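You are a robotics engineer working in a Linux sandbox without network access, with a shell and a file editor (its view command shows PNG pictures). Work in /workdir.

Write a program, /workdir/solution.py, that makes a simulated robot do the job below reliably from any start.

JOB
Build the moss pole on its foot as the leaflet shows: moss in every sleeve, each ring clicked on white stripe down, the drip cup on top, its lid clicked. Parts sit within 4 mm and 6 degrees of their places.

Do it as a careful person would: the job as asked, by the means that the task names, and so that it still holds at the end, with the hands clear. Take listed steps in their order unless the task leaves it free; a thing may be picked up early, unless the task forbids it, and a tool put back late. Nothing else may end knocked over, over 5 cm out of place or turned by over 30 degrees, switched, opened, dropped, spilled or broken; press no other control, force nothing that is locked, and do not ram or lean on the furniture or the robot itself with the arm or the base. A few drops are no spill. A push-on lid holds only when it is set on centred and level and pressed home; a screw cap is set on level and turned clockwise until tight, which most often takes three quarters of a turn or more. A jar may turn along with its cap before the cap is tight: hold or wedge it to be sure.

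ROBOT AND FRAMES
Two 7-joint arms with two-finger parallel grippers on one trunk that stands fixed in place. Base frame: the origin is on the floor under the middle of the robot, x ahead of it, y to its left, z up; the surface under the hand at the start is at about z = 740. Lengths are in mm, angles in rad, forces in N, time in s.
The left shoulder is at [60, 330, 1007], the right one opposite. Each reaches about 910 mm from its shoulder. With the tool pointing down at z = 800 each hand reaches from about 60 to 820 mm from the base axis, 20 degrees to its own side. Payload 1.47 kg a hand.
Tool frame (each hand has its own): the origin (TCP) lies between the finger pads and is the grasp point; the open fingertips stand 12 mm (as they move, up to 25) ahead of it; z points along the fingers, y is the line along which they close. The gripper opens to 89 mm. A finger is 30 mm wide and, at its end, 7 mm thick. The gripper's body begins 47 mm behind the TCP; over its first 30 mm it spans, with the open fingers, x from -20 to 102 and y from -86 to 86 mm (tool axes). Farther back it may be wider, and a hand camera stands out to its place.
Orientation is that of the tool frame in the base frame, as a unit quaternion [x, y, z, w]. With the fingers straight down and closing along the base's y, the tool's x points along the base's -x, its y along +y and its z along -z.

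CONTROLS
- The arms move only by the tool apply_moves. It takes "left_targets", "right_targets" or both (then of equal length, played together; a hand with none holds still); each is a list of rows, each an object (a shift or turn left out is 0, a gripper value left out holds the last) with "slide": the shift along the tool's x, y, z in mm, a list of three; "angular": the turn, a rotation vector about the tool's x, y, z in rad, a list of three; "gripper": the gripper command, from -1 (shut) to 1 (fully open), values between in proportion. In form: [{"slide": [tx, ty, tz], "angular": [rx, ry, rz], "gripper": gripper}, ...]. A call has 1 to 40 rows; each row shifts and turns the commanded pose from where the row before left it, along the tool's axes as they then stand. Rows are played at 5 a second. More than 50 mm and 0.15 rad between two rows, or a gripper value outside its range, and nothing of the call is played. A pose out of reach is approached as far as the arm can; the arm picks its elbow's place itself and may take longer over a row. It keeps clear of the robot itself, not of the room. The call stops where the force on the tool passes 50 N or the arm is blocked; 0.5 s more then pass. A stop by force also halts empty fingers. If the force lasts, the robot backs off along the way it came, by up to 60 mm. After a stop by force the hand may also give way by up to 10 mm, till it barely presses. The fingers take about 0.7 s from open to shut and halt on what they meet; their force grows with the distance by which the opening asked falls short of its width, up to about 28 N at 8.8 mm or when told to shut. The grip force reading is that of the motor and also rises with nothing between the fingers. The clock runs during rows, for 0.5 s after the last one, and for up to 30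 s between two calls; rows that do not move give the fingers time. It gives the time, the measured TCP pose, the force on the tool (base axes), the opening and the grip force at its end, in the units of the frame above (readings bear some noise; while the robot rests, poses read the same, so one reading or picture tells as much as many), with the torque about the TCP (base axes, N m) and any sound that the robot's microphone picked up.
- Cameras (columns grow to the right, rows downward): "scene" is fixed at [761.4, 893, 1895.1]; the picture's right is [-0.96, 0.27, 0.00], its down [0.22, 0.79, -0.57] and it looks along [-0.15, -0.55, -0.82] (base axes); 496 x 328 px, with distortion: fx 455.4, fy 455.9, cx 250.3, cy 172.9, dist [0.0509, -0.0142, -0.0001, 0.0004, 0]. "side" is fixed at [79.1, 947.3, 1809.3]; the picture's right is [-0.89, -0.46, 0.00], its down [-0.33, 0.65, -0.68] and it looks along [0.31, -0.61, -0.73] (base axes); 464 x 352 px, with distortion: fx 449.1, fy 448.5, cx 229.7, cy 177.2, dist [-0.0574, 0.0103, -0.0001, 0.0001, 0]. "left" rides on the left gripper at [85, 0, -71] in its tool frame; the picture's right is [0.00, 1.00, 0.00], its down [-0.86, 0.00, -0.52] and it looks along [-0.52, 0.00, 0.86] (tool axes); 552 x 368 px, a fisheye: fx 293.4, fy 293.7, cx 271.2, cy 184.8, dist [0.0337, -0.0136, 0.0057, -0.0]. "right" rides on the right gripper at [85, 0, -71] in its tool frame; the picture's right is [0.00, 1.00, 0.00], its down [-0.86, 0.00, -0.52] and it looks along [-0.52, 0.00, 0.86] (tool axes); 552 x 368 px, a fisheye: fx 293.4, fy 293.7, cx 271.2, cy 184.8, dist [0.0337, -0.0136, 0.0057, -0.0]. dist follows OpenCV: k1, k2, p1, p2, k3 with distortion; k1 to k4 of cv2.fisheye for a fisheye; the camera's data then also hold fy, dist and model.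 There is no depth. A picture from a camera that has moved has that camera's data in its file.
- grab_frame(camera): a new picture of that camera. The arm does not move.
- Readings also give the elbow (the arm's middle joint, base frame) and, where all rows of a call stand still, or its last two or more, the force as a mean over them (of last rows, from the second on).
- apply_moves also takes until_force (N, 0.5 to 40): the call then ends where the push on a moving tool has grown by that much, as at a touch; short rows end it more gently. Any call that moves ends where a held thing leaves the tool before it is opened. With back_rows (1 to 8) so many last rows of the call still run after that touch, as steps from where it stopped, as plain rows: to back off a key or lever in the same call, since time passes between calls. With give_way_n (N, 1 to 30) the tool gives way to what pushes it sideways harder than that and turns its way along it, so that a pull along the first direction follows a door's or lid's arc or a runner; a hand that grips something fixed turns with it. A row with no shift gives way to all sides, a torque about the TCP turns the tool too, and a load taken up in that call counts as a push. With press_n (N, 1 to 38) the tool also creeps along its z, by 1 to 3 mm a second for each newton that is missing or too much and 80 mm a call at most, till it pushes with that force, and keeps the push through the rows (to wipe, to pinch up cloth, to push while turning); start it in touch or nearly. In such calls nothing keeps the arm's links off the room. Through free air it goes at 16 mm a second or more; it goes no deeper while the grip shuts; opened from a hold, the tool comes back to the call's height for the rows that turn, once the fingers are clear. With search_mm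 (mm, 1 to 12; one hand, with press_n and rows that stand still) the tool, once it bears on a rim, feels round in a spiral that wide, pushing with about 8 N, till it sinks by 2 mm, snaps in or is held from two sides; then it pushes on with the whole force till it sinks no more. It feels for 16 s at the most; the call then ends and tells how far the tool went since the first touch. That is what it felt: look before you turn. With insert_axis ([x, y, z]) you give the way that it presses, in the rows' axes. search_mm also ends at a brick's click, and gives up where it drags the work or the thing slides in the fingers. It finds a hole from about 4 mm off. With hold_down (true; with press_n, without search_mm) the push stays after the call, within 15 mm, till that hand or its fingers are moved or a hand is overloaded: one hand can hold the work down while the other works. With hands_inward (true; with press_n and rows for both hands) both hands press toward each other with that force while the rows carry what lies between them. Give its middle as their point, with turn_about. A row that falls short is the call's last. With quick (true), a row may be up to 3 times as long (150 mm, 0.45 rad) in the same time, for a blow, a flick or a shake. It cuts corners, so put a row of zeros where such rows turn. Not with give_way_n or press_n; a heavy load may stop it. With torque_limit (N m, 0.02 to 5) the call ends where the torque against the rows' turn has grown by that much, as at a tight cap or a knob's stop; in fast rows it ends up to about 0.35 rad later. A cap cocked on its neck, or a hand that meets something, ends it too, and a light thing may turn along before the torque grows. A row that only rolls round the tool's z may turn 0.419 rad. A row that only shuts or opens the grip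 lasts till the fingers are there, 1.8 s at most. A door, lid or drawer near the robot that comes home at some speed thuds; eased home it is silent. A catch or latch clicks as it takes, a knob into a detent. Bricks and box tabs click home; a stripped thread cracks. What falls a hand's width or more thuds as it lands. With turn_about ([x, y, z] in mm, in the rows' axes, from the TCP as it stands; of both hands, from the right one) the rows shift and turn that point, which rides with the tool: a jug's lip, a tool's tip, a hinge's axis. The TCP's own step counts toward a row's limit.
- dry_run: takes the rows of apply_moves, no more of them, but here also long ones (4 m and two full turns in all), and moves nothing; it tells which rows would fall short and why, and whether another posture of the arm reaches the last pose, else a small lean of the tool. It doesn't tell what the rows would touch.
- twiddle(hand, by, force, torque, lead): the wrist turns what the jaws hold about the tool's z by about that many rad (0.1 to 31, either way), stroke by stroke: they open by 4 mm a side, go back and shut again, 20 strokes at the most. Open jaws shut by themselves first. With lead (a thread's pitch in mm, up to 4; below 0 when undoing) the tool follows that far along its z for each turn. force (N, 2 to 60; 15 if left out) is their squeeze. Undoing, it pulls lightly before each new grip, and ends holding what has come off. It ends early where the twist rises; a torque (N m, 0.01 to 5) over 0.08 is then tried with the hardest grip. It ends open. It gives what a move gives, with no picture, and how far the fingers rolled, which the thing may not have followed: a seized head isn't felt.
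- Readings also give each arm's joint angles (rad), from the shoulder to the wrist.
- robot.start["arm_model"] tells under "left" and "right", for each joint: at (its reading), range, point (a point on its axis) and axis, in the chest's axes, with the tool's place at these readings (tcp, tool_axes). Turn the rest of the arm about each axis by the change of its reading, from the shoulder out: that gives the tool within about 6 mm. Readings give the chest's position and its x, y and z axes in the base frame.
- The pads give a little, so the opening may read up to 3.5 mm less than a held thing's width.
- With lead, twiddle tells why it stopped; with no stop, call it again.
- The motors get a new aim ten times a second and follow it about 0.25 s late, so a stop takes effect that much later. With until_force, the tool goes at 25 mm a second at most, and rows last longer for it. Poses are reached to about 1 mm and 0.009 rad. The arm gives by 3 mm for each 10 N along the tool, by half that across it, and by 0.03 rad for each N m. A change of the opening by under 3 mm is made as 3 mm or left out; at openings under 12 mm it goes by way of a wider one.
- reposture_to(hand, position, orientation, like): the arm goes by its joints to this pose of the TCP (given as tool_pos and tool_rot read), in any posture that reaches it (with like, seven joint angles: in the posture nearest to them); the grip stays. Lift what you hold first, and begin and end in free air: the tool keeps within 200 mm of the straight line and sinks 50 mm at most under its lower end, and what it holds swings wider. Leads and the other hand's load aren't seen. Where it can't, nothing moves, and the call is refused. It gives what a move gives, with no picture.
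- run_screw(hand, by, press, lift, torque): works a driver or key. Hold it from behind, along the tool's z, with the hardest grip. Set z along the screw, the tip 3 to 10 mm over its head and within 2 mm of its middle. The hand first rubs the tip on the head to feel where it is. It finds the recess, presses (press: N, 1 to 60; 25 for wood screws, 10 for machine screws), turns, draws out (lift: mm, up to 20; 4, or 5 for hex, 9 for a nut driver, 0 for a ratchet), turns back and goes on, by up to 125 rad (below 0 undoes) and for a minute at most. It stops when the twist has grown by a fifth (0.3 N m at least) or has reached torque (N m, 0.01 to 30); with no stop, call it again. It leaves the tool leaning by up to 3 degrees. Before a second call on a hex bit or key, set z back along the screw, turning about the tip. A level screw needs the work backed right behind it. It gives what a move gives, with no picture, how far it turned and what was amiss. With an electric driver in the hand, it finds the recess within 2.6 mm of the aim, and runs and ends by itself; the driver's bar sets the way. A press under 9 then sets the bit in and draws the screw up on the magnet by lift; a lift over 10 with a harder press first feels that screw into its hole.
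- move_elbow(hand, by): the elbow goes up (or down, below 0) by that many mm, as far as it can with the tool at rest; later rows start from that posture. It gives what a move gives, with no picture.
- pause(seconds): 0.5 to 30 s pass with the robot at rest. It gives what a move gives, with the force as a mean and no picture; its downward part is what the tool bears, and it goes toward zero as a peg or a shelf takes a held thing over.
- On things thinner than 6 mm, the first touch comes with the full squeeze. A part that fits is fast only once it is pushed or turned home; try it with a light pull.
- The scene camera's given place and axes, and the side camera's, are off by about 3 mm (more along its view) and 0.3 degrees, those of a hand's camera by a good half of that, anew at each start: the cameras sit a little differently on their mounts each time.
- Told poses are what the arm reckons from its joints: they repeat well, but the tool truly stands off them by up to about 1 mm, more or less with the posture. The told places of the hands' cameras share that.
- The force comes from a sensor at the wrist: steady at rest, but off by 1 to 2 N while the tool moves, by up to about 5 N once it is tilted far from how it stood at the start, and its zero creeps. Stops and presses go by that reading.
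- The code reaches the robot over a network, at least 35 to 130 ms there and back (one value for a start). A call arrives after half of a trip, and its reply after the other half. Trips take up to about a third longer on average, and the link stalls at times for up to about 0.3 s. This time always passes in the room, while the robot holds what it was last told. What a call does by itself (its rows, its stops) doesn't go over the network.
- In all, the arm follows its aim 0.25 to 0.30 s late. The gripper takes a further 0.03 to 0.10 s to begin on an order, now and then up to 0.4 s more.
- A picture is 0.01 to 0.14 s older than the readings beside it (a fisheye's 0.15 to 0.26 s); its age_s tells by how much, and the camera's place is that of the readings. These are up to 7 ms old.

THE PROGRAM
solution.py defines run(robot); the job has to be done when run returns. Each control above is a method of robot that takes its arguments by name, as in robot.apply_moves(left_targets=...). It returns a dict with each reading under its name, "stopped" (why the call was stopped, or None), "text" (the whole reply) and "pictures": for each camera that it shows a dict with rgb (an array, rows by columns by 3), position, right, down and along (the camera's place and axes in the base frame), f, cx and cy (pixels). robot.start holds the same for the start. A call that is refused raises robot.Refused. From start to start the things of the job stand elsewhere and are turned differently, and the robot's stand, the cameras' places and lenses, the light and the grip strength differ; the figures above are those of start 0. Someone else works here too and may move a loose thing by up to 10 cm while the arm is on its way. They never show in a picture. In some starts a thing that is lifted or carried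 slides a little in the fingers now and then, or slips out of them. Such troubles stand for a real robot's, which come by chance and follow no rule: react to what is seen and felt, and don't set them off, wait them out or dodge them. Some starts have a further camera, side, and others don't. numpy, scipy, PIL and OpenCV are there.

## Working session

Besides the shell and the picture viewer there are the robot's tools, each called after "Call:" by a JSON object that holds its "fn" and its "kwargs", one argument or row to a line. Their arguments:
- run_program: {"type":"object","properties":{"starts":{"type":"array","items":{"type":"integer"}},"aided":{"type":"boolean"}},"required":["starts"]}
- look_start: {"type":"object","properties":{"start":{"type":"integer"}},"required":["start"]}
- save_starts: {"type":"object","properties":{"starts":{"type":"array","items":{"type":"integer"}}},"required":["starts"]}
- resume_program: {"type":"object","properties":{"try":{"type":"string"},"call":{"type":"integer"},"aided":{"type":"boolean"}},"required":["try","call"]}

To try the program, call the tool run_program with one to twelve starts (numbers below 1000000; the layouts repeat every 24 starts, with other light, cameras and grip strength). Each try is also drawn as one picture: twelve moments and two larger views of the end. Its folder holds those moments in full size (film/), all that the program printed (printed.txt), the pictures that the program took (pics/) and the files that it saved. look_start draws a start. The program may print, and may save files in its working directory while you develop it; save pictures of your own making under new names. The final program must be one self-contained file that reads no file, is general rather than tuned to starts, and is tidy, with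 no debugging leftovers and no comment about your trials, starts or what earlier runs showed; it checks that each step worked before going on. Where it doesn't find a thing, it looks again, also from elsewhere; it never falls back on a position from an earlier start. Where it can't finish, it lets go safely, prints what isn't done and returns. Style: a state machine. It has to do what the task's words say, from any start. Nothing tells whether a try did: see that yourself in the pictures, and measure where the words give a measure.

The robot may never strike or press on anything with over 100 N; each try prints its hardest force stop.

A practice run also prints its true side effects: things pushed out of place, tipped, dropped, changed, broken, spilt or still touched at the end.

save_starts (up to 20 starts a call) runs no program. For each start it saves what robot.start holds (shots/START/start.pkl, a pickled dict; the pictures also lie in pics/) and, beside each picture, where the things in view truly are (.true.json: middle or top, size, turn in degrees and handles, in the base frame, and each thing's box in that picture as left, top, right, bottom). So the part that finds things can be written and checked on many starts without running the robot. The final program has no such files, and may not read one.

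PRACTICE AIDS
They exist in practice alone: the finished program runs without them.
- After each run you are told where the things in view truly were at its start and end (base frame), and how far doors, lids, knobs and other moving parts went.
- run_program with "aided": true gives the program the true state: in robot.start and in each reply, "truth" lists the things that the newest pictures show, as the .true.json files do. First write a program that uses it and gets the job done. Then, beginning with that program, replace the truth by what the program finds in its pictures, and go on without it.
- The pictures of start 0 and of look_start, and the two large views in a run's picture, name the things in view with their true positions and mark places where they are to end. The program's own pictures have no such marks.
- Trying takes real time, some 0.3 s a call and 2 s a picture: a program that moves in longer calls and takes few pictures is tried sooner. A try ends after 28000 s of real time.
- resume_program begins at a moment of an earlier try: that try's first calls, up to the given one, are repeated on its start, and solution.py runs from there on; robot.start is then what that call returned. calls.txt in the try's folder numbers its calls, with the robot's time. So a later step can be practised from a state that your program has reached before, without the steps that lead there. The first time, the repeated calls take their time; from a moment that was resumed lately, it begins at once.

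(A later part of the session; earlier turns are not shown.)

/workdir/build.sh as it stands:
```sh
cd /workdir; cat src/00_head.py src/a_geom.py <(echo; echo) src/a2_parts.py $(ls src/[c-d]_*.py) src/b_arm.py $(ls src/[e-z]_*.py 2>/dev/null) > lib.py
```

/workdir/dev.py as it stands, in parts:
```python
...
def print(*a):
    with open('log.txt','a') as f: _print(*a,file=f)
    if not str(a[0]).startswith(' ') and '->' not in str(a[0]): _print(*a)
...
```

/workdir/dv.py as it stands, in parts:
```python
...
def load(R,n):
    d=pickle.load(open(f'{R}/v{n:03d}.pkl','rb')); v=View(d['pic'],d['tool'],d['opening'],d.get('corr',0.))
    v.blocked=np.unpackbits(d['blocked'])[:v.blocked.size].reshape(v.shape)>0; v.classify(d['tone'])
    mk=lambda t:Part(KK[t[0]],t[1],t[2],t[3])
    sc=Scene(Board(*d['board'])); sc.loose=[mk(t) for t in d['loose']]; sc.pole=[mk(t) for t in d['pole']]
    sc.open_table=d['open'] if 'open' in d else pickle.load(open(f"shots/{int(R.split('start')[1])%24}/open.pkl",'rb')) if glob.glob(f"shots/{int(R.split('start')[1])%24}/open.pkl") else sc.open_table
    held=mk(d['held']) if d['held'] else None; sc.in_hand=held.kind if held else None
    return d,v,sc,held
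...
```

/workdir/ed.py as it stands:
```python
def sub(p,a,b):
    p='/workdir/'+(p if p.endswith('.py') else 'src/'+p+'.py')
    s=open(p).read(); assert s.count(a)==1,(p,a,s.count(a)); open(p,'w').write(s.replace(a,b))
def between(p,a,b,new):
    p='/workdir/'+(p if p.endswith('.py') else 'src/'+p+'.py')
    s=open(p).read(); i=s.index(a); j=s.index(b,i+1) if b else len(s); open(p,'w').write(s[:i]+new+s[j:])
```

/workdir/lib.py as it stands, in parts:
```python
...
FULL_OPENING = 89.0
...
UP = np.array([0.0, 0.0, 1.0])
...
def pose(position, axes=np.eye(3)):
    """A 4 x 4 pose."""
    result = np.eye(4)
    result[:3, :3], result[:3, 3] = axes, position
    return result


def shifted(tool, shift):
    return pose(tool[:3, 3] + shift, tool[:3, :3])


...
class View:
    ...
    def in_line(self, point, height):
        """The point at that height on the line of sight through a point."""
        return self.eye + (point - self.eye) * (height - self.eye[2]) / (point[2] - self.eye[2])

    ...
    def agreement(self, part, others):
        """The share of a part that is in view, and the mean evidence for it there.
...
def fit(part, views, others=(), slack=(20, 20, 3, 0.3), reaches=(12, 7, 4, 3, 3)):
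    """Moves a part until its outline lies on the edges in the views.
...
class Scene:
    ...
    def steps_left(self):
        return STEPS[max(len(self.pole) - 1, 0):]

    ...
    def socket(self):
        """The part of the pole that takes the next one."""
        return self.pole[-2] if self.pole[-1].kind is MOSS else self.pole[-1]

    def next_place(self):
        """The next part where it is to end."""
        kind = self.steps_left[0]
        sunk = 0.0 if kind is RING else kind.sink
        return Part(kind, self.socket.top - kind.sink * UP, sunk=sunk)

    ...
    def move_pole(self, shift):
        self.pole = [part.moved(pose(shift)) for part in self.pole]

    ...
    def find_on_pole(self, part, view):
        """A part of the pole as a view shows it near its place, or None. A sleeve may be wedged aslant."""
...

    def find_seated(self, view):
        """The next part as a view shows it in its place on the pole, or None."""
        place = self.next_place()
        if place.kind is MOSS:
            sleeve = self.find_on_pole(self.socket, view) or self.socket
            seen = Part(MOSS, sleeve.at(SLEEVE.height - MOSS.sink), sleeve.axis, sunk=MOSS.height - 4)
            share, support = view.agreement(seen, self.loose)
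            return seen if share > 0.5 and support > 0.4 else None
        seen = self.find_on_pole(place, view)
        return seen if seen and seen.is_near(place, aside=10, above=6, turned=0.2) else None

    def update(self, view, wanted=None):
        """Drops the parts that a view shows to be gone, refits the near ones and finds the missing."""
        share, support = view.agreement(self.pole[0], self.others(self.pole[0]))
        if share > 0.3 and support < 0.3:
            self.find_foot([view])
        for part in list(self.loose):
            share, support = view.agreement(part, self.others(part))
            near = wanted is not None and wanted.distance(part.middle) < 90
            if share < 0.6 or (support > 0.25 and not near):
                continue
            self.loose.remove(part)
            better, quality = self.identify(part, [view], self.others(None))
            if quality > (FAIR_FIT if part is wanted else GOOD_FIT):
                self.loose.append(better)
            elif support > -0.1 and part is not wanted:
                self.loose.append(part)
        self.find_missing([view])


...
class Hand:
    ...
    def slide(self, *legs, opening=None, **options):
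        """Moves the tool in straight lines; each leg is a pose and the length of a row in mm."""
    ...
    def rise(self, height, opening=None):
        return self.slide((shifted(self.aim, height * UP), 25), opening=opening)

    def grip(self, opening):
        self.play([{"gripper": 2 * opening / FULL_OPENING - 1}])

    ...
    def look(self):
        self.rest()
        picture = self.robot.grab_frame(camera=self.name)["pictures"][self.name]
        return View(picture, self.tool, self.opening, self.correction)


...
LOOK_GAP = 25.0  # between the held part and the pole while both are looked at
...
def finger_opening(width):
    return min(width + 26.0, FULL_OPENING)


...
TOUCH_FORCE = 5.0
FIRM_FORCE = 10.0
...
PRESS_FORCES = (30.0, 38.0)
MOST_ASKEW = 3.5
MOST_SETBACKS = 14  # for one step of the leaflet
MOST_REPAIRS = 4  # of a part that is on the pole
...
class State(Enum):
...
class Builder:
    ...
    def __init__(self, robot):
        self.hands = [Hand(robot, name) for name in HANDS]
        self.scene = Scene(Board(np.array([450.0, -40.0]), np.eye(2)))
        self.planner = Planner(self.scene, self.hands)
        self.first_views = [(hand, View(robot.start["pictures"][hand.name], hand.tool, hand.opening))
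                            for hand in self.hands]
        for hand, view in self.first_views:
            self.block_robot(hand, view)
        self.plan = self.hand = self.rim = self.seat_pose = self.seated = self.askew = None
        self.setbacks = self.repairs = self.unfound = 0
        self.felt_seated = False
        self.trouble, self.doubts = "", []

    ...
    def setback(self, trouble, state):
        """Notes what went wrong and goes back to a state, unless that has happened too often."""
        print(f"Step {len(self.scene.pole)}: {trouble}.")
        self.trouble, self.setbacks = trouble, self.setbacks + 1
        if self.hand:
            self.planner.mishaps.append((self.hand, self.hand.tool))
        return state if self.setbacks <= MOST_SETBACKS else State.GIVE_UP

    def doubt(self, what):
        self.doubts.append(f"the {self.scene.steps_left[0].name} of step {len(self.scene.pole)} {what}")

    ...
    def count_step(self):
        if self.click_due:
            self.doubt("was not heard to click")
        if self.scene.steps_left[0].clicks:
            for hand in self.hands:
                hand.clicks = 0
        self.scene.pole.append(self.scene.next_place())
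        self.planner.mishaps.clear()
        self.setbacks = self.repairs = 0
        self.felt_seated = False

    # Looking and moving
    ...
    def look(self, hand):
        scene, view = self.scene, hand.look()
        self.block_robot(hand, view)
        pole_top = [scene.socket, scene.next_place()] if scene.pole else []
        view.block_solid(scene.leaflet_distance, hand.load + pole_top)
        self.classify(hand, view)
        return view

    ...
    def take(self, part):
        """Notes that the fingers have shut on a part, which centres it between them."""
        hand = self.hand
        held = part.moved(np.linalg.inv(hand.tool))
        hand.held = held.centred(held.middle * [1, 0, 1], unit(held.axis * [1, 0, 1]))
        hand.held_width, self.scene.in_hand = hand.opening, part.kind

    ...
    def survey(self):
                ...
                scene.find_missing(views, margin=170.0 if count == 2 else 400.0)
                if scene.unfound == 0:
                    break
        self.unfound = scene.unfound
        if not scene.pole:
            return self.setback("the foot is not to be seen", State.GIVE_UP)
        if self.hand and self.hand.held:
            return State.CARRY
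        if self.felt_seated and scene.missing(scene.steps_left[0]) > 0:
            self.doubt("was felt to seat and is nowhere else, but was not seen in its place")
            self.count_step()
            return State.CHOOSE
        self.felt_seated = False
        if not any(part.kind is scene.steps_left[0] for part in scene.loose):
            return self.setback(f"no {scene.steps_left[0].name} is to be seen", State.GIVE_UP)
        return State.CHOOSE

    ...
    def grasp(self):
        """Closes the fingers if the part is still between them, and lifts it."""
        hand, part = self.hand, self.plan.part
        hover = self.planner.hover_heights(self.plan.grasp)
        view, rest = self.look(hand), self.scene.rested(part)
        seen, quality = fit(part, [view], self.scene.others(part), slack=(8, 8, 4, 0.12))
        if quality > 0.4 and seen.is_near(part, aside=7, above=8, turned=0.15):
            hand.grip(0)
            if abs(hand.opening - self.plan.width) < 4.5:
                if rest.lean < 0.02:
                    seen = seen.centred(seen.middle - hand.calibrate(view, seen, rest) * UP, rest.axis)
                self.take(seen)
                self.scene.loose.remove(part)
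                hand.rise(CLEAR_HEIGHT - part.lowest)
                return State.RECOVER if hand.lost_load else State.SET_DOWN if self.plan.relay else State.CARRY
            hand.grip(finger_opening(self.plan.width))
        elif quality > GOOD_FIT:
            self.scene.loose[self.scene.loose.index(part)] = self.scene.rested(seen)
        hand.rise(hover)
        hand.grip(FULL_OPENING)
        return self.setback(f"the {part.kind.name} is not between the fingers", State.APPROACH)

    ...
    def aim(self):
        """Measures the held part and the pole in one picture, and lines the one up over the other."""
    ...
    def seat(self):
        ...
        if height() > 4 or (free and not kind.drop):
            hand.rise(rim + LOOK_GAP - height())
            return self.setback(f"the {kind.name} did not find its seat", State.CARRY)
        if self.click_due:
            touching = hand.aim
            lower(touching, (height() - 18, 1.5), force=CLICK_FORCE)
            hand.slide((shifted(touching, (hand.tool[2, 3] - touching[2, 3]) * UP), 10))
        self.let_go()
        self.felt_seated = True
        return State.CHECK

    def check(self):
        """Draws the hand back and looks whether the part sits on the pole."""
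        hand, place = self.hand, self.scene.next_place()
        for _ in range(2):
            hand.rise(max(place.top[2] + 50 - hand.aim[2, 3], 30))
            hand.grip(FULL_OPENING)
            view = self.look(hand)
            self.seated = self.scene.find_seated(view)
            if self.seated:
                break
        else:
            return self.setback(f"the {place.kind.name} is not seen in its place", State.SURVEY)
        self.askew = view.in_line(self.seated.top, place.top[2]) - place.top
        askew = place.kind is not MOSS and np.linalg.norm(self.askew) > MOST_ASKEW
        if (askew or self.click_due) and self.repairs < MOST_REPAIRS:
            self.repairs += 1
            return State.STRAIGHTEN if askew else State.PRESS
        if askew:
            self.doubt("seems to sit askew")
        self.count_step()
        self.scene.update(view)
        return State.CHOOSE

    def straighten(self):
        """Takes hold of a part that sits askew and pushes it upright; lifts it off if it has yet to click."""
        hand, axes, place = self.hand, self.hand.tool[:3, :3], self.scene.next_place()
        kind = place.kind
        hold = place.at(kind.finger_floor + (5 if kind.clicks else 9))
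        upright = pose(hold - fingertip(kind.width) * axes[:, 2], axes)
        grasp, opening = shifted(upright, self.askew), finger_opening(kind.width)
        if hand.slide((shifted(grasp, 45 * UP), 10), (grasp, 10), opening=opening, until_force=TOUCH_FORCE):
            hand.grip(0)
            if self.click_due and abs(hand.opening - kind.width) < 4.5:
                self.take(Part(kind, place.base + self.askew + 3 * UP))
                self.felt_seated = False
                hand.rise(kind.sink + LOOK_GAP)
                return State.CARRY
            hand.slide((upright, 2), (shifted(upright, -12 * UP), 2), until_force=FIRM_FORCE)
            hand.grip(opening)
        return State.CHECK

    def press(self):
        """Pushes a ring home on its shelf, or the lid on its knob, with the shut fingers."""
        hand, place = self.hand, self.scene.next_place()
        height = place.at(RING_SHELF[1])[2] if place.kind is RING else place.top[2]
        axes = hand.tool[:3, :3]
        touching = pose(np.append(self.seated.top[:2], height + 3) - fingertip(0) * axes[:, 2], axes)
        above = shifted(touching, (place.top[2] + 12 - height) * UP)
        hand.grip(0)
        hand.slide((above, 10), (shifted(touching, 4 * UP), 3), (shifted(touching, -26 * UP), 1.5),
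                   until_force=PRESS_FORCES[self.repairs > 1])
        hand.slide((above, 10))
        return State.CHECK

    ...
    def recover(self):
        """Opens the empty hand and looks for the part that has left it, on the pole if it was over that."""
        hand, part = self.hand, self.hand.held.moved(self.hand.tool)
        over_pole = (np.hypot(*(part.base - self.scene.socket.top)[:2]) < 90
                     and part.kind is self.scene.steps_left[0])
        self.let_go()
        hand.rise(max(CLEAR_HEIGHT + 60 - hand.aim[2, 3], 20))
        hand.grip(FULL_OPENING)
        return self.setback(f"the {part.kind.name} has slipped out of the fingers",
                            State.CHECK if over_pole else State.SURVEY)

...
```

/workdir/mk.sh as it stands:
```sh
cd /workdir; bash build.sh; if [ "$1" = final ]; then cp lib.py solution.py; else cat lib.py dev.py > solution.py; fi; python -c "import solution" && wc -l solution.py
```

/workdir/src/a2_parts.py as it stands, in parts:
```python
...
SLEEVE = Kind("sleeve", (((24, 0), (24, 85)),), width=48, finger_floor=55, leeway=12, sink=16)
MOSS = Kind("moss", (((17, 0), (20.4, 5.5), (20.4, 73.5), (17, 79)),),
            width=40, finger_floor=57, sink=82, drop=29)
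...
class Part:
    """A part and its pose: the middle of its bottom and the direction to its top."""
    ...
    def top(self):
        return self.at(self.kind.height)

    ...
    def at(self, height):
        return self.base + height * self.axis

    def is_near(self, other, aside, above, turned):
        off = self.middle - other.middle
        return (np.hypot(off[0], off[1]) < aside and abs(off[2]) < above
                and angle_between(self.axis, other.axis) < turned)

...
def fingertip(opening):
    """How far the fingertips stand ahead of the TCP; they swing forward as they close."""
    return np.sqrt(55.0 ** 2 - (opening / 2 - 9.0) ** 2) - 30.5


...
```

View /workdir/v/a.png

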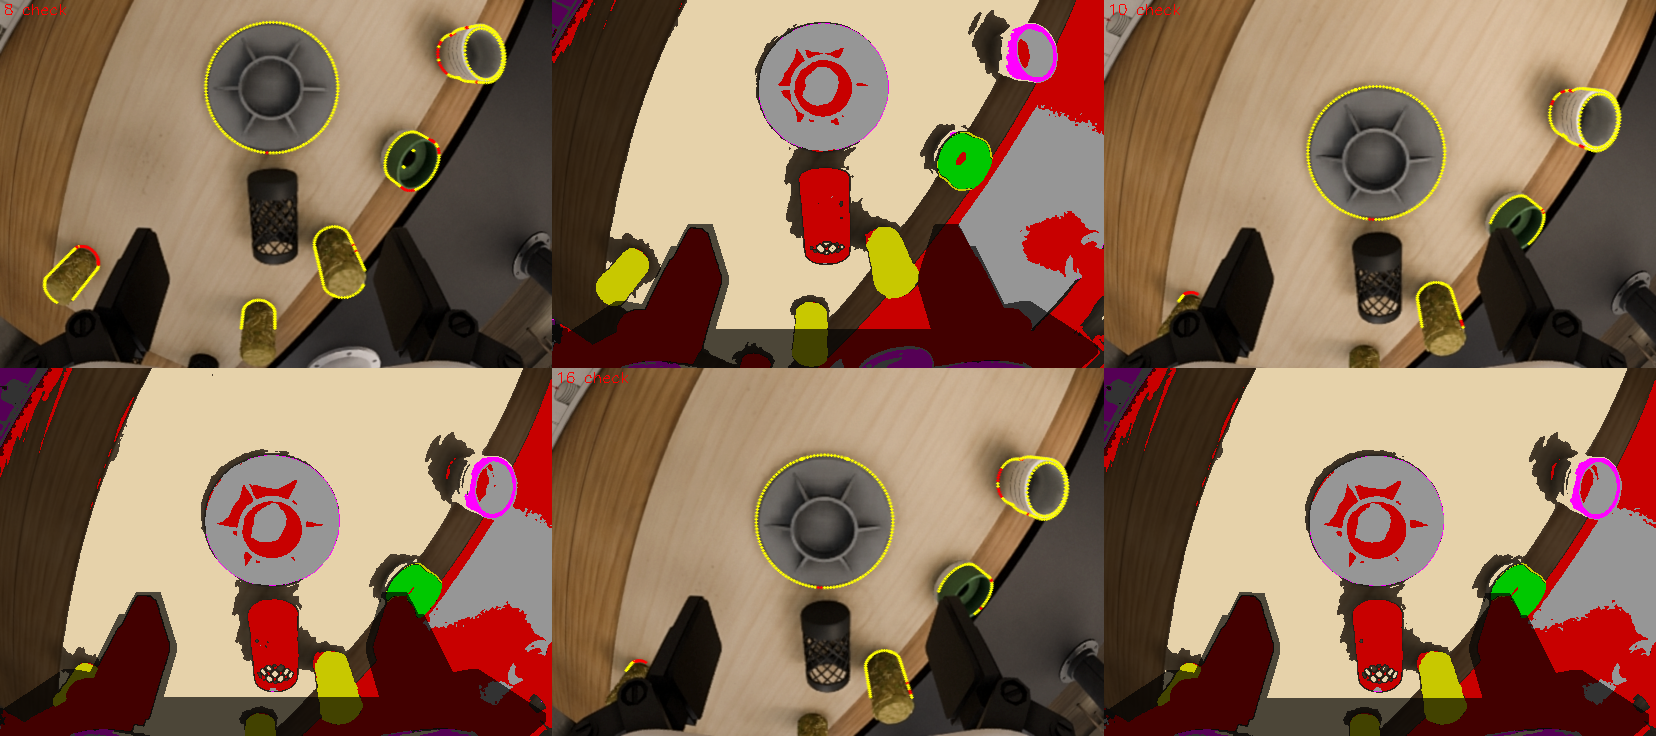

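```bash
cd /workdir && grep -B12 -A4 "not seen in its place" runs/035_start61/log.txt | head -24 | cut -c1-220 | sed -e 's/the force on the tool changed by as much as was asked/FORCE/'; grep -B3 -A6 "met something" runs/035_start70/log.txt | cut -c1-220
```

```text
 133.3 v18 seat->CHECK cpu0.0  at[416.0, -179.2, 872.8] clicks=0
 136.5 v19 check->CHOOSE cpu0.1 sleeve[415.6, -188.2, 803.6]/0 q0.49
 141.4 v19 choose->APPROACH cpu2.6 right ring[506.2, -382.2, 763.5]/0 relay=False cost11.3 z[0.0, 0.0, -1.0] q[-1.9, -0.3, 1.7, 2.2, 0.4, 0.9, 2.2]
 147.9 v20 approach->GRASP cpu0.1 ring[505.3, -381.4, 763.5]/0
 152.5 v21 grasp->CARRY cpu0.1 ring[505.1, -381.1, 764.2]/1 q0.92 held[-0.6, -0.0, 25.1] tilt0.1 w56.0 c1.2
 156.5 v21 carry->AIM cpu0.4 
 160.3 v22 aim->SEAT cpu0.1  held[-0.2, -0.4, 24.9] tilt0.2 w56.0 c1.4 qh0.96 n2 rim[414.5, -190.1, 846.3] qs0.97 seat[414.1, -189.9, 861.1]
      !164.5 right at [414.4, -189.3, 866.7] F[-0.1, 0.8, 1.0] w56.0  FORCE []
      !166.2 right at [415.8, -186.2, 865.1] F[-1.3, 1.2, 2.3] w56.0  FORCE []
      !169.4 right at [417.4, -182.3, 854.2] F[-7.7, 7.5, 20.6] w56.0 None ['heard: snap']
      push end [417.4, -182.3, 854.2] F[-7.7, 7.5, 20.6]
 171.9 v22 seat->CHECK cpu0.0  at[415.2, -183.7, 854.7] clicks=1
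Step 3: the ring is not seen in its place.
 179.3 v24 check->SURVEY cpu0.1 ring[414.8, -179.7, 850.8]/0 q0.98
 268.1 v35 survey->CHOOSE cpu12.3 board[380.0, -180.0] sleeve[259.9, 90.7, 791.5]/0 sleeve[385.7, 154.6, 791.5]/0 moss[525.6, 194.4, 788.5]/0 ring[268.7, -108.6, 763.5]/0 ring[219.3, -427.8, 763.5]/0 lid[458.8, -488.2, 7
 279.2 v35 choose->APPROACH cpu2.3 right sleeve[385.7, 154.6, 791.5]/0 relay=False cost11.7 z[0.0, 0.0, -1.0] q[1.6, 0.6, -0.8, 1.7, 0.4, 1.1, 2.5]
 284.5 v36 approach->GRASP cpu0.1 sleeve[387.5, 154.9, 791.5]/0
--
 550.5 v67 check->CHOOSE cpu0.1 cup[417.1, -178.6, 1050.2]/0 q0.94
 553.3 v67 choose->APPROACH cpu0.7 right lid[458.8, -488.2, 762.5]/0 relay=False cost11.2 z[0.0, 0.0, -1.0] q[1.2, -0.6, -1.5, 2.3, -0.8, 1.1, 1.8]
 559.5 v68 approach->GRASP cpu0.1 lid[459.4, -487.8, 762.5]/0
 563.9 v69 grasp->CARRY cpu0.1 lid[459.5, -487.0, 762.9]/3 q0.85 held[-0.5, 0.0, 39.1] tilt0.2 w17.3 c1.2
      reposture right True [321.0, -179.0, 1269.0] [1.6, -0.5, -0.6, 1.46, -0.32, 2.08, 2.48] [-0.13, 0.04, 0.05, 0.01, 0.05, -0.02, -0.06]
 567.6 v69 carry->AIM cpu0.3 
 194.8 v24 check->CHOOSE cpu0.1 sleeve[489.2, 59.6, 890.9]/0 q0.90
 200.9 v24 choose->APPROACH cpu1.9 left ring[417.3, -258.6, 763.5]/0 relay=False cost11.5 z[0.0, 0.0, -1.0] q[0.6, 1.2, 1.2, 0.9, -1.0, 1.5, 2.4]
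      !207.1 left at [418.1, -258.9, 792.8] F[0.6, -0.5, 0.8] w82.0  the force on the tool changed by as much as was asked []
Step 6: the hand met something on its way down.
 209.8 v25 approach->CHOOSE cpu0.1 ring[417.5, -258.6, 763.5]/0
 213.3 v25 choose->APPROACH cpu1.8 left ring[417.5, -258.6, 763.5]/0 relay=False cost13.3 z[0.0, 0.0, -1.0] q[0.6, 1.2, 1.2, 0.9, -1.0, 1.5, 1.6]
Step 6: the ring is not where it was seen.
 214.4 v26 approach->CHOOSE cpu0.1 ring[417.5, -258.6, 763.5]/0
 218.2 v26 choose->APPROACH cpu1.8 left ring[384.0, -216.8, 763.5]/0 relay=False cost16.5 z[0.0, 0.0, -1.0] q[0.5, 0.8, 0.7, 1.4, -0.5, 1.2, 0.8]
 224.7 v27 approach->GRASP cpu0.1 ring[384.6, -216.8, 763.5]/0
```

```bash
cd /workdir && sed -n 1,26p runs/035_start61/log.txt | cut -c1-200 | sed -e 's/the force on the tool changed by as much as was asked/FORCE/'; python - <<'EOF'
import pickle
for n in (7,8,18,19,22,23,24):
    d=pickle.load(open(f'runs/035_start61/v{n:03d}.pkl','rb'))
    print(n,d['state'],d['pole'][0][1].round(1),[(t['name'].split()[-1],t['centre'],t['tilt']) for t in d['truth'] if abs(t['centre'][0]-415)<30 and abs(t['centre'][1]+180)<30 and 'board' not in t['name']])
EOF
OMP_NUM_THREADS=1 python dv.py 35:61 o 8 18 19 22
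```

```text
  22.5 v4 survey->CHOOSE cpu3.0 board[380.0, -180.0] sleeve[464.6, 88.2, 791.5]/0 sleeve[260.1, 91.4, 791.5]/0 sleeve[385.3, 155.1, 791.5]/0 moss[370.5, 40.0, 788.5]/0 moss[525.5, 195.5, 788.5]/0 moss
  33.5 v4 choose->APPROACH cpu3.1 left sleeve[464.6, 88.2, 791.5]/0 relay=False cost11.3 z[-0.19, -0.05, -0.98] q[-0.4, 0.4, 1.0, 2.0, -0.2, 1.1, 0.9]
  38.1 v5 approach->GRASP cpu0.1 sleeve[466.6, 87.7, 791.5]/0
  42.9 v6 grasp->CARRY cpu0.1 sleeve[466.4, 87.8, 791.1]/1 q0.93 held[11.6, -0.0, 79.5] tilt-11.4 w48.1 c-0.4
  44.9 v6 carry->AIM cpu0.1 
  47.7 v7 aim->SEAT cpu0.3  held[12.1, 0.3, 78.6] tilt-12.3 w48.1 c-0.3 qh0.80 n38 rim[415.1, -182.1, 777.1] qs0.90 seat[416.6, -186.9, 840.5]
      !52.6 left at [416.6, -186.9, 841.4] F[0.5, 0.5, 0.5] w48.1  FORCE []
  53.9 v7 seat->CHECK cpu0.0  at[416.7, -186.8, 841.5] clicks=0
  57.3 v8 check->CHOOSE cpu0.1 sleeve[415.4, -181.6, 803.2]/0 q0.89
  61.8 v8 choose->APPROACH cpu2.8 left moss[516.2, -201.4, 788.5]/0 relay=False cost6.7 z[-0.0, -0.2, -0.98] q[0.4, 0.9, 0.7, 1.2, -0.4, 1.1, -0.5]
  66.8 v9 approach->GRASP cpu0.1 moss[516.1, -202.1, 788.5]/0
Step 2: the moss is not between the fingers.
  70.6 v10 grasp->APPROACH cpu0.1 moss[516.1, -202.1, 788.5]/0 q0.00
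Step 2: the moss is not where it was seen.
  71.7 v11 approach->CHOOSE cpu0.6 moss[516.1, -202.1, 788.5]/0
  71.7 v11 choose->SURVEY cpu0.0 
 102.5 v15 survey->CHOOSE cpu1.4 board[380.0, -180.0] sleeve[260.3, 91.3, 791.5]/0 sleeve[386.0, 155.0, 791.5]/0 moss[371.0, 39.9, 788.5]/0 moss[526.0, 195.2, 788.5]/0 ring[269.0, -108.1, 763.5]/0 rin
 110.8 v15 choose->APPROACH cpu2.0 right moss[371.0, 39.9, 788.5]/0 relay=False cost11.4 z[0.0, 0.0, -1.0] q[-1.2, -0.3, 2.0, 2.1, 0.4, 0.9, 2.4]
 115.4 v16 approach->GRASP cpu0.1 moss[372.9, 40.4, 788.5]/0
 120.2 v17 grasp->CARRY cpu0.1 moss[372.5, 40.5, 789.2]/1 q0.88 held[-0.0, 0.0, 80.2] tilt0.0 w40.0 c0.7
 122.6 v17 carry->AIM cpu0.1 
 125.2 v18 aim->SEAT cpu0.1  held[-1.1, -0.7, 79.9] tilt1.4 w40.0 c0.9 qh0.90 n2 rim[415.4, -180.5, 846.2] qs0.88 seat[415.6, -179.4, 844.1]
 133.3 v18 seat->CHECK cpu0.0  at[416.0, -179.2, 872.8] clicks=0
 136.5 v19 check->CHOOSE cpu0.1 sleeve[415.6, -188.2, 803.6]/0 q0.49
 141.4 v19 choose->APPROACH cpu2.6 right ring[506.2, -382.2, 763.5]/0 relay=False cost11.3 z[0.0, 0.0, -1.0] q[-1.9, -0.3, 1.7, 2.2, 0.4, 0.9, 2.2]
 147.9 v20 approach->GRASP cpu0.1 ring[505.3, -381.4, 763.5]/0
7 aim [ 414.4 -180.6  749. ] [('foot', [415.0, -179.0, 763.0], 0)]
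8 check [ 415.1 -182.1  749. ] [('foot', [415.0, -179.0, 763.0], 0), ('sleeve', [415.0, -179.0, 803.0], 0)]
18 aim [ 415.1 -180.5  749. ] [('foot', [415.0, -179.0, 763.0], 0), ('sleeve', [415.0, -179.0, 803.0], 0)]
19 check [ 415.4 -180.5  749. ] [('foot', [415.0, -179.0, 763.0], 0), ('sleeve', [414.0, -184.0, 806.0], 8), ('core', [414.0, -186.0, 806.0], 8)]
22 aim [ 415.4 -180.5  749. ] [('foot', [415.0, -179.0, 763.0], 0), ('sleeve', [414.0, -184.0, 806.0], 8), ('core', [414.0, -186.0, 806.0], 8)]
23 check [ 414.5 -190.1  749. ] [('foot', [415.0, -179.0, 763.0], 0), ('sleeve', [415.0, -179.0, 803.0], 0), ('core', [415.0, -180.0, 803.0], 0), ('ring', [415.0, -179.0, 851.0], 0)]
24 check [ 414.5 -190.1  749. ] [('foot', [415.0, -179.0, 763.0], 0), ('sleeve', [415.0, -179.0, 803.0], 0), ('core', [415.0, -180.0, 803.0], 0), ('ring', [415.0, -179.0, 851.0], 0)]
```

View /workdir/v/a.png

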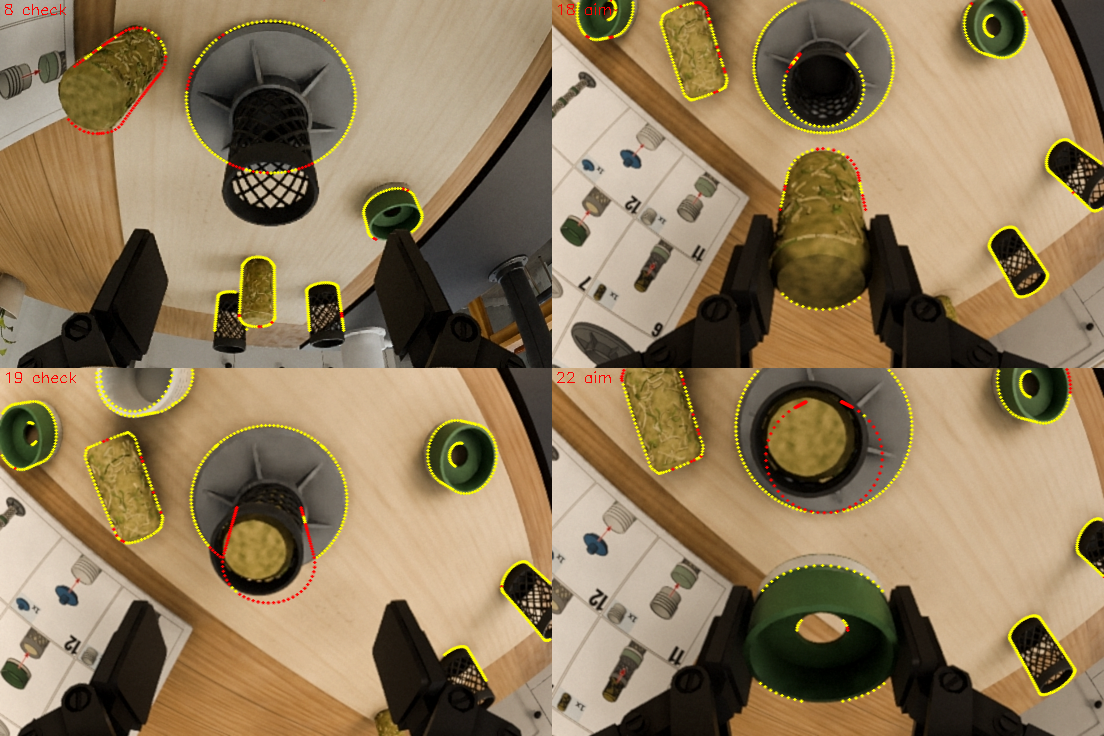

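```bash
cd /workdir && cat > t_ck3.py <<'EOF'
from dv import *
res={}
for a in sys.argv[1:]:
  for R in sorted(glob.glob(f'runs/{int(a):03d}_start*')):
    if R.endswith('start59'): continue
    for f in sorted(glob.glob(R+'/v*.pkl')):
        d=pickle.load(open(f,'rb'))
        if d['state']!='check': continue
        n=int(f[-7:-4]); d,v,sc,held=load(R,n); place=sc.next_place(); foot=sc.pole[0]
        seen=sc.find_seated(v)
        others=sc.others(foot)+([place] if place.kind is not MOSS else [])
        ft,q=fit(foot,[v],others,slack=(8,8,2,0.01))
        if seen is None: print(R[5:],n,'unseen',place.kind.name); continue
        a1=v.in_line(seen.top,place.top[2])-place.top
        sh=v.in_line(ft.at(9),foot.at(9)[2])-foot.at(9)
        a2=a1-sh
        res.setdefault((len(sc.pole),place.kind.name),[]).append([np.linalg.norm(a1),np.linalg.norm(a2),q])
        if max(np.linalg.norm(a1),np.linalg.norm(a2))>3 or q<0.7: print(R[5:],n,len(sc.pole),place.kind.name,a1[:2].round(1),a2[:2].round(1),'qfoot %.2f'%q)
for k,r in sorted(res.items()):
    r=np.array(r); print(k,len(r),'aim',np.percentile(r[:,0],[50,90,100]).round(1),'foot',np.percentile(r[:,1],[50,90,100]).round(1),'q',np.percentile(r[:,2],[0,10,50]).round(2))
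EOF
OMP_NUM_THREADS=1 timeout 560 python t_ck3.py 31 34 35
```

```text
034_start53 51 11 lid [ 0.5 -0.5] [ 1.7 -2.9] qfoot 1.00
035_start60 20 4 sleeve [ 0.7 -0.4] [ 5.6 -0.9] qfoot 0.66
035_start61 19 2 moss [ 0.3 -9.1] [ 0.3 -9.5] qfoot 0.95
035_start61 23 unseen ring
035_start61 24 unseen ring
035_start61 47 6 ring [0.1 0.5] [ 2.1 -3.2] qfoot 0.60
(1, 'sleeve') 23 aim [0.5 0.7 1.7] foot [0.4 0.6 0.7] q [0.96 0.99 1.  ]
(2, 'moss') 23 aim [0.5 1.  9.1] foot [0.4 0.8 9.5] q [0.95 0.98 1.  ]
(3, 'ring') 23 aim [0.6 1.6 2.7] foot [0.5 1.4 1.5] q [0.99 0.99 1.  ]
(4, 'sleeve') 23 aim [0.8 1.2 1.9] foot [0.7 1.6 5.7] q [0.66 0.99 1.  ]
(5, 'moss') 23 aim [0.5 1.2 1.3] foot [0.8 1.5 2.2] q [0.97 0.99 1.  ]
(6, 'ring') 23 aim [0.8 1.4 1.5] foot [0.9 1.5 3.8] q [0.6  0.99 1.  ]
(7, 'sleeve') 23 aim [0.9 1.9 2.4] foot [1.  2.1 2.2] q [0.99 1.   1.  ]
(8, 'moss') 23 aim [0.5 1.2 1.3] foot [0.9 2.1 2.4] q [0.99 1.   1.  ]
(9, 'ring') 23 aim [0.6 0.9 1.9] foot [0.8 1.8 2.1] q [0.95 0.99 1.  ]
(10, 'cup') 23 aim [0.4 0.7 1. ] foot [1.4 2.4 2.7] q [0.99 1.   1.  ]
(11, 'lid') 23 aim [0.4 0.8 1.1] foot [1.2 2.4 3.3] q [0.99 0.99 1.  ]
```

```bash
cd /workdir && cat > e_tmp.py <<'EOF'
from ed import *
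between('d_scene','''    def find_seated(self, view):''','''    def update(self''','''    def centre_on_foot(self, view):
        """Moves the pole to where a view shows its foot, if it does so clearly."""
        foot = self.pole[0]
        seen, quality = fit(foot, [view], self.others(foot) + [self.next_place()], slack=(8, 8, 2, 0.01))
        if quality > 0.85:
            self.move_pole(view.in_line(seen.base, foot.base[2]) - foot.base)

    def find_seated(self, view):
        """How far aside of its place on the pole a view shows the next part's top; None if not at all."""
        place = self.next_place()
        if place.kind is MOSS:
            sleeve = self.find_on_pole(self.socket, view) or self.socket
            seen = Part(MOSS, sleeve.at(SLEEVE.height - MOSS.sink), sleeve.axis, sunk=MOSS.height - 4)
            share, support = view.agreement(seen, self.loose)
            there = share > 0.5 and support > 0.4
        else:
            seen = self.find_on_pole(place, view)
            there = seen is not None and seen.is_near(place, aside=10, above=6, turned=0.2)
        return view.in_line(seen.top, place.top[2]) - place.top if there else None

''')
sub('g_build','''        self.plan = self.hand = self.rim = self.seat_pose = self.seated = self.askew = None
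        self.setbacks = self.repairs = self.unfound = 0
        self.felt_seated = False
''','''        self.plan = self.hand = self.rim = self.seat_pose = self.askew = None
        self.setbacks = self.repairs = self.unfound = 0
        self.felt = 0  # how often the next part has been felt to be in its place
''')
sub('g_build','''        self.setbacks = self.repairs = 0
        self.felt_seated = False
''','''        self.setbacks = self.repairs = self.felt = 0
''')
sub('g_build','''        if self.felt_seated and scene''','''        if self.felt and scene''')
sub('g_build','''        self.felt_seated = False
        if not any(part''','''        self.repairs = self.felt = 0
        if not any(part''')
sub('g_build','''        self.felt_seated = True
''','''        self.felt = 1
''')
between('g_build','''    def check(self):''','''    def press(self):''','''    def check(self):
        """Draws the hand back and looks at the part. It counts as placed once two looks or feels agree."""
        hand, scene, place = self.hand, self.scene, self.scene.next_place()
        for _ in range(2):
            hand.rise(max(place.top[2] + 50 - hand.aim[2, 3], 30))
            hand.grip(FULL_OPENING)
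            view = self.look(hand)
            askew = scene.find_seated(view)
            if askew is None or np.linalg.norm(askew) > MOST_ASKEW:
                scene.centre_on_foot(view)
                askew = scene.find_seated(view)
            seen = askew is not None
            if seen:
                break
        self.askew = askew if seen else np.zeros(3)
        crooked = np.linalg.norm(self.askew) > MOST_ASKEW
        sure = seen if place.kind is MOSS else seen + self.felt >= 2
        unsure = not sure and place.kind is not MOSS and (seen or self.felt)
        if (crooked or unsure or (sure and self.click_due)) and self.repairs < MOST_REPAIRS:
            self.repairs += 1
            return State.STRAIGHTEN if crooked or unsure else State.PRESS
        if not sure:
            return self.setback(f"the {place.kind.name} is not seen in its place", State.SURVEY)
        if crooked:
            self.doubt("seems to sit askew")
        self.count_step()
        scene.update(view)
        return State.CHOOSE

    def straighten(self):
        """Grips the pole's top to feel that it is there, and pushes it upright.

        A ring or lid that is cocked and has yet to click is lifted off instead, to be set on anew.
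        """
        hand, scene, axes = self.hand, self.scene, self.hand.tool[:3, :3]
        top = scene.socket if scene.steps_left[0] is MOSS else scene.next_place()
        kind, opening = top.kind, finger_opening(top.kind.width)
        hold = top.at(kind.finger_floor + (5 if kind.clicks else 9))
        upright = pose(hold - fingertip(kind.width) * axes[:, 2], axes)
        grasp = shifted(upright, self.askew)
        if not hand.slide((shifted(grasp, 45 * UP), 10), (grasp, 10), opening=opening,
                          until_force=TOUCH_FORCE):
            return State.CHECK
        hand.grip(0)
        spare = hand.opening - kind.width
        if spare < -GRIP_TOLERANCE:
            self.felt = 0
            hand.grip(opening)
            hand.rise(100)
            hand.grip(FULL_OPENING)
            return self.setback(f"the {kind.name} is not on the pole", State.SURVEY)
        if self.click_due and np.linalg.norm(self.askew) > MOST_ASKEW and spare < GRIP_TOLERANCE:
            self.felt = 0
            self.take(Part(kind, top.base + self.askew + 3 * UP))
            hand.rise(kind.sink + LOOK_GAP)
            return State.CARRY
        hand.slide((upright, 2), (shifted(upright, -12 * UP), 2), until_force=FIRM_FORCE)
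        hand.grip(opening)
        self.felt += 1
        return State.CHECK

''')
sub('g_build','''        touching = pose(np.append(self.seated.top[:2], height + 3) - fingertip(0) * axes[:, 2], axes)
''','''        spot = np.append((place.top + self.askew)[:2], height + 3)
        touching = pose(spot - fingertip(0) * axes[:, 2], axes)
''')
sub('g_build','''abs(hand.opening - self.plan.width) < 4.5''','''abs(hand.opening - self.plan.width) < GRIP_TOLERANCE''')
sub('g_build','''MOST_ASKEW = 3.5
''','''GRIP_TOLERANCE = 4.5  # between the opening and the width of what is gripped
MOST_ASKEW = 3.5  # between a part's top and its place
''')
sub('g_build','''self.scene.socket.top)[:2]) < 90''','''self.scene.socket.top)[:2]) < 30''')
EOF
python e_tmp.py && grep -n "felt_seated\|self.seated" src/*.py; bash mk.sh && python -c "import solution" && awk 'length>110{print FILENAME": "FNR}' src/*.py; cat dev2.py dev3.py
```

```text
2008 solution.py


# ---- practice only: drops parts on purpose to exercise the recovery ----
_ORDER=[LID,LID,LID,CUP,CUP,RING,RING,RING,SLEEVE]
_rng=np.random.default_rng(0)
def _first(kind):
    global STEPS
    s=list(STEPS); s.remove(kind); STEPS=(kind,)+tuple(s)
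_plans=Planner.plans
def _pl(self,parts,tilts,relay):
    k=self.scene.steps_left[0]; bad=[p for p in self.scene.loose if p.kind is k and p.lean>.8]
    return _plans(self,[p for p in parts if p in bad or p.kind is not k] if bad else parts,tilts,relay)
Planner.plans=_pl
_D={'n':0,'skip':False}
def _carry(self):
    h=self.hand; _L['state']='drop'; self.setbacks=0
    if _D['n']>0 and (_D['n']==len(_ORDER) or _ORDER[_D['n']] is not h.held.kind):
        self.go(h,self.plan.posture); self.put_down(self.plan.grasp)
        if _D['n']==len(_ORDER): return State.FINISH
        _first(_ORDER[_D['n']]); return State.CHOOSE
    _D['n']+=1; self.park(self.planner.other(h))
    self.go_to_stop(self.planner.spot_stops(h,h.held,h.held_width))
    h.slide((pose(h.aim[:3,3]+UP*_rng.uniform(10,120),h.aim[:3,:3]@turn([0,1,0],_rng.uniform(-.5,.5))),30))
    h.grip(89); h.grip(0); print(f"DROP {h.held.kind.name} from {_f(h.tool[:3,3],0)}")
    return State.RECOVER
Builder.carry=_carry
_run=run
def run(robot):
    global _rng
    _rng=np.random.default_rng(int(abs(robot.start['left_tool_pos'][0])*10)); _first(_ORDER[0]); _run(robot)
_sv=Builder.survey
def _sv2(self):
    n=_L['n']; r=_sv(self); T={}
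    for k in range(n+1,_L['n']+1):
        for t in _pk.load(open(f'v{k:03d}.pkl','rb'))['truth']: T[tuple(t['centre'])]=t
    print(' TRUE',[(t['name'].split()[-1],t['centre'],t['tilt']) for t in T.values() if t['tilt']>5 or t['name'].endswith(STEPS[0].name)])
    return r
Builder.survey=_sv2


# ---- practice only: puts parts down the wrong way up to exercise the recovery ----
_ORDER=[CUP,RING,LID,SLEEVE,RING]
def _first(kind):
    global STEPS
    s=list(STEPS); s.remove(kind); STEPS=(kind,)+tuple(s)
_D={'n':0,'spoil':True}
_choices=Planner.choices; _spot=Planner.spot_stops; _setdown=Builder.set_down; _plans=Planner.plans
def _pl(self,parts,tilts,relay):
    k=self.scene.steps_left[0]; bad=[p for p in self.scene.loose if p.kind is k and p.lean>.8]
    return _plans(self,[p for p in parts if p in bad or p.kind is not k] if bad else parts,tilts,relay)
Planner.plans=_pl
def _ch(self):
    if not _D['spoil']: return _choices(self)
    parts=[p for p in self.scene.loose if p.kind is STEPS[0] and p.lean<.1]
    return sorted(self.plans(parts,(1.05,1.1),True),key=lambda p:p.cost)
Planner.choices=_ch
def _sp(self,hand,held,width,but=None):
    if not _D['spoil']: return _spot(self,hand,held,width,but)
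    axes,tools=self.turned_axes(held,2.15),[]
    for spot in self.free_spots(hand,but):
        tools+=list(self.tools_for(held,held.centred(spot,axes[0]@held.axis).resting(BOARD_Z+48),axes))
    tools=np.array(tools)
    return self.stops(hand,raised(tools,100),tools,(width,finger_opening(width),width),[but],held)
Planner.spot_stops=_sp
def _sd(self):
    if not _D['spoil']: return _setdown(self)
    h=self.hand; tool=self.go_to_stop(self.planner.spot_stops(h,h.held,h.held_width)); _D['spoil']=False
    h.slide((tool,10)); h.grip(89); print(f"DROP {h.held.kind.name} from {_f(h.tool[:3,3],0)}"); h.rise(100); h.grip(0)
    return State.RECOVER
Builder.set_down=_sd
def _carry(self):
    h=self.hand; self.setbacks=0; print('UPRIGHT again',h.held.kind.name,[ (t['centre'],t['tilt']) for t in _L['truth'] if t['name'].endswith(h.held.kind.name)])
    self.go(h,self.plan.posture); self.put_down(self.plan.grasp); _D['n']+=1; _D['spoil']=True
    if _D['n']==len(_ORDER): return State.FINISH
    _first(_ORDER[_D['n']]); return State.CHOOSE
Builder.carry=_carry
_run=run
def run(robot):
    _first(_ORDER[0]); _run(robot)
_sv=Builder.survey
def _sv2(self):
    n=_L['n']; r=_sv(self); T={}
    for k in range(n+1,_L['n']+1):
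        for t in _pk.load(open(f'v{k:03d}.pkl','rb'))['truth']: T[tuple(t['centre'])]=t
    print(' TRUE',[(t['name'].split()[-1],t['centre'],t['tilt']) for t in T.values() if t['tilt']>5 or t['name'].endswith(STEPS[0].name)])
    return r
Builder.survey=_sv2
```

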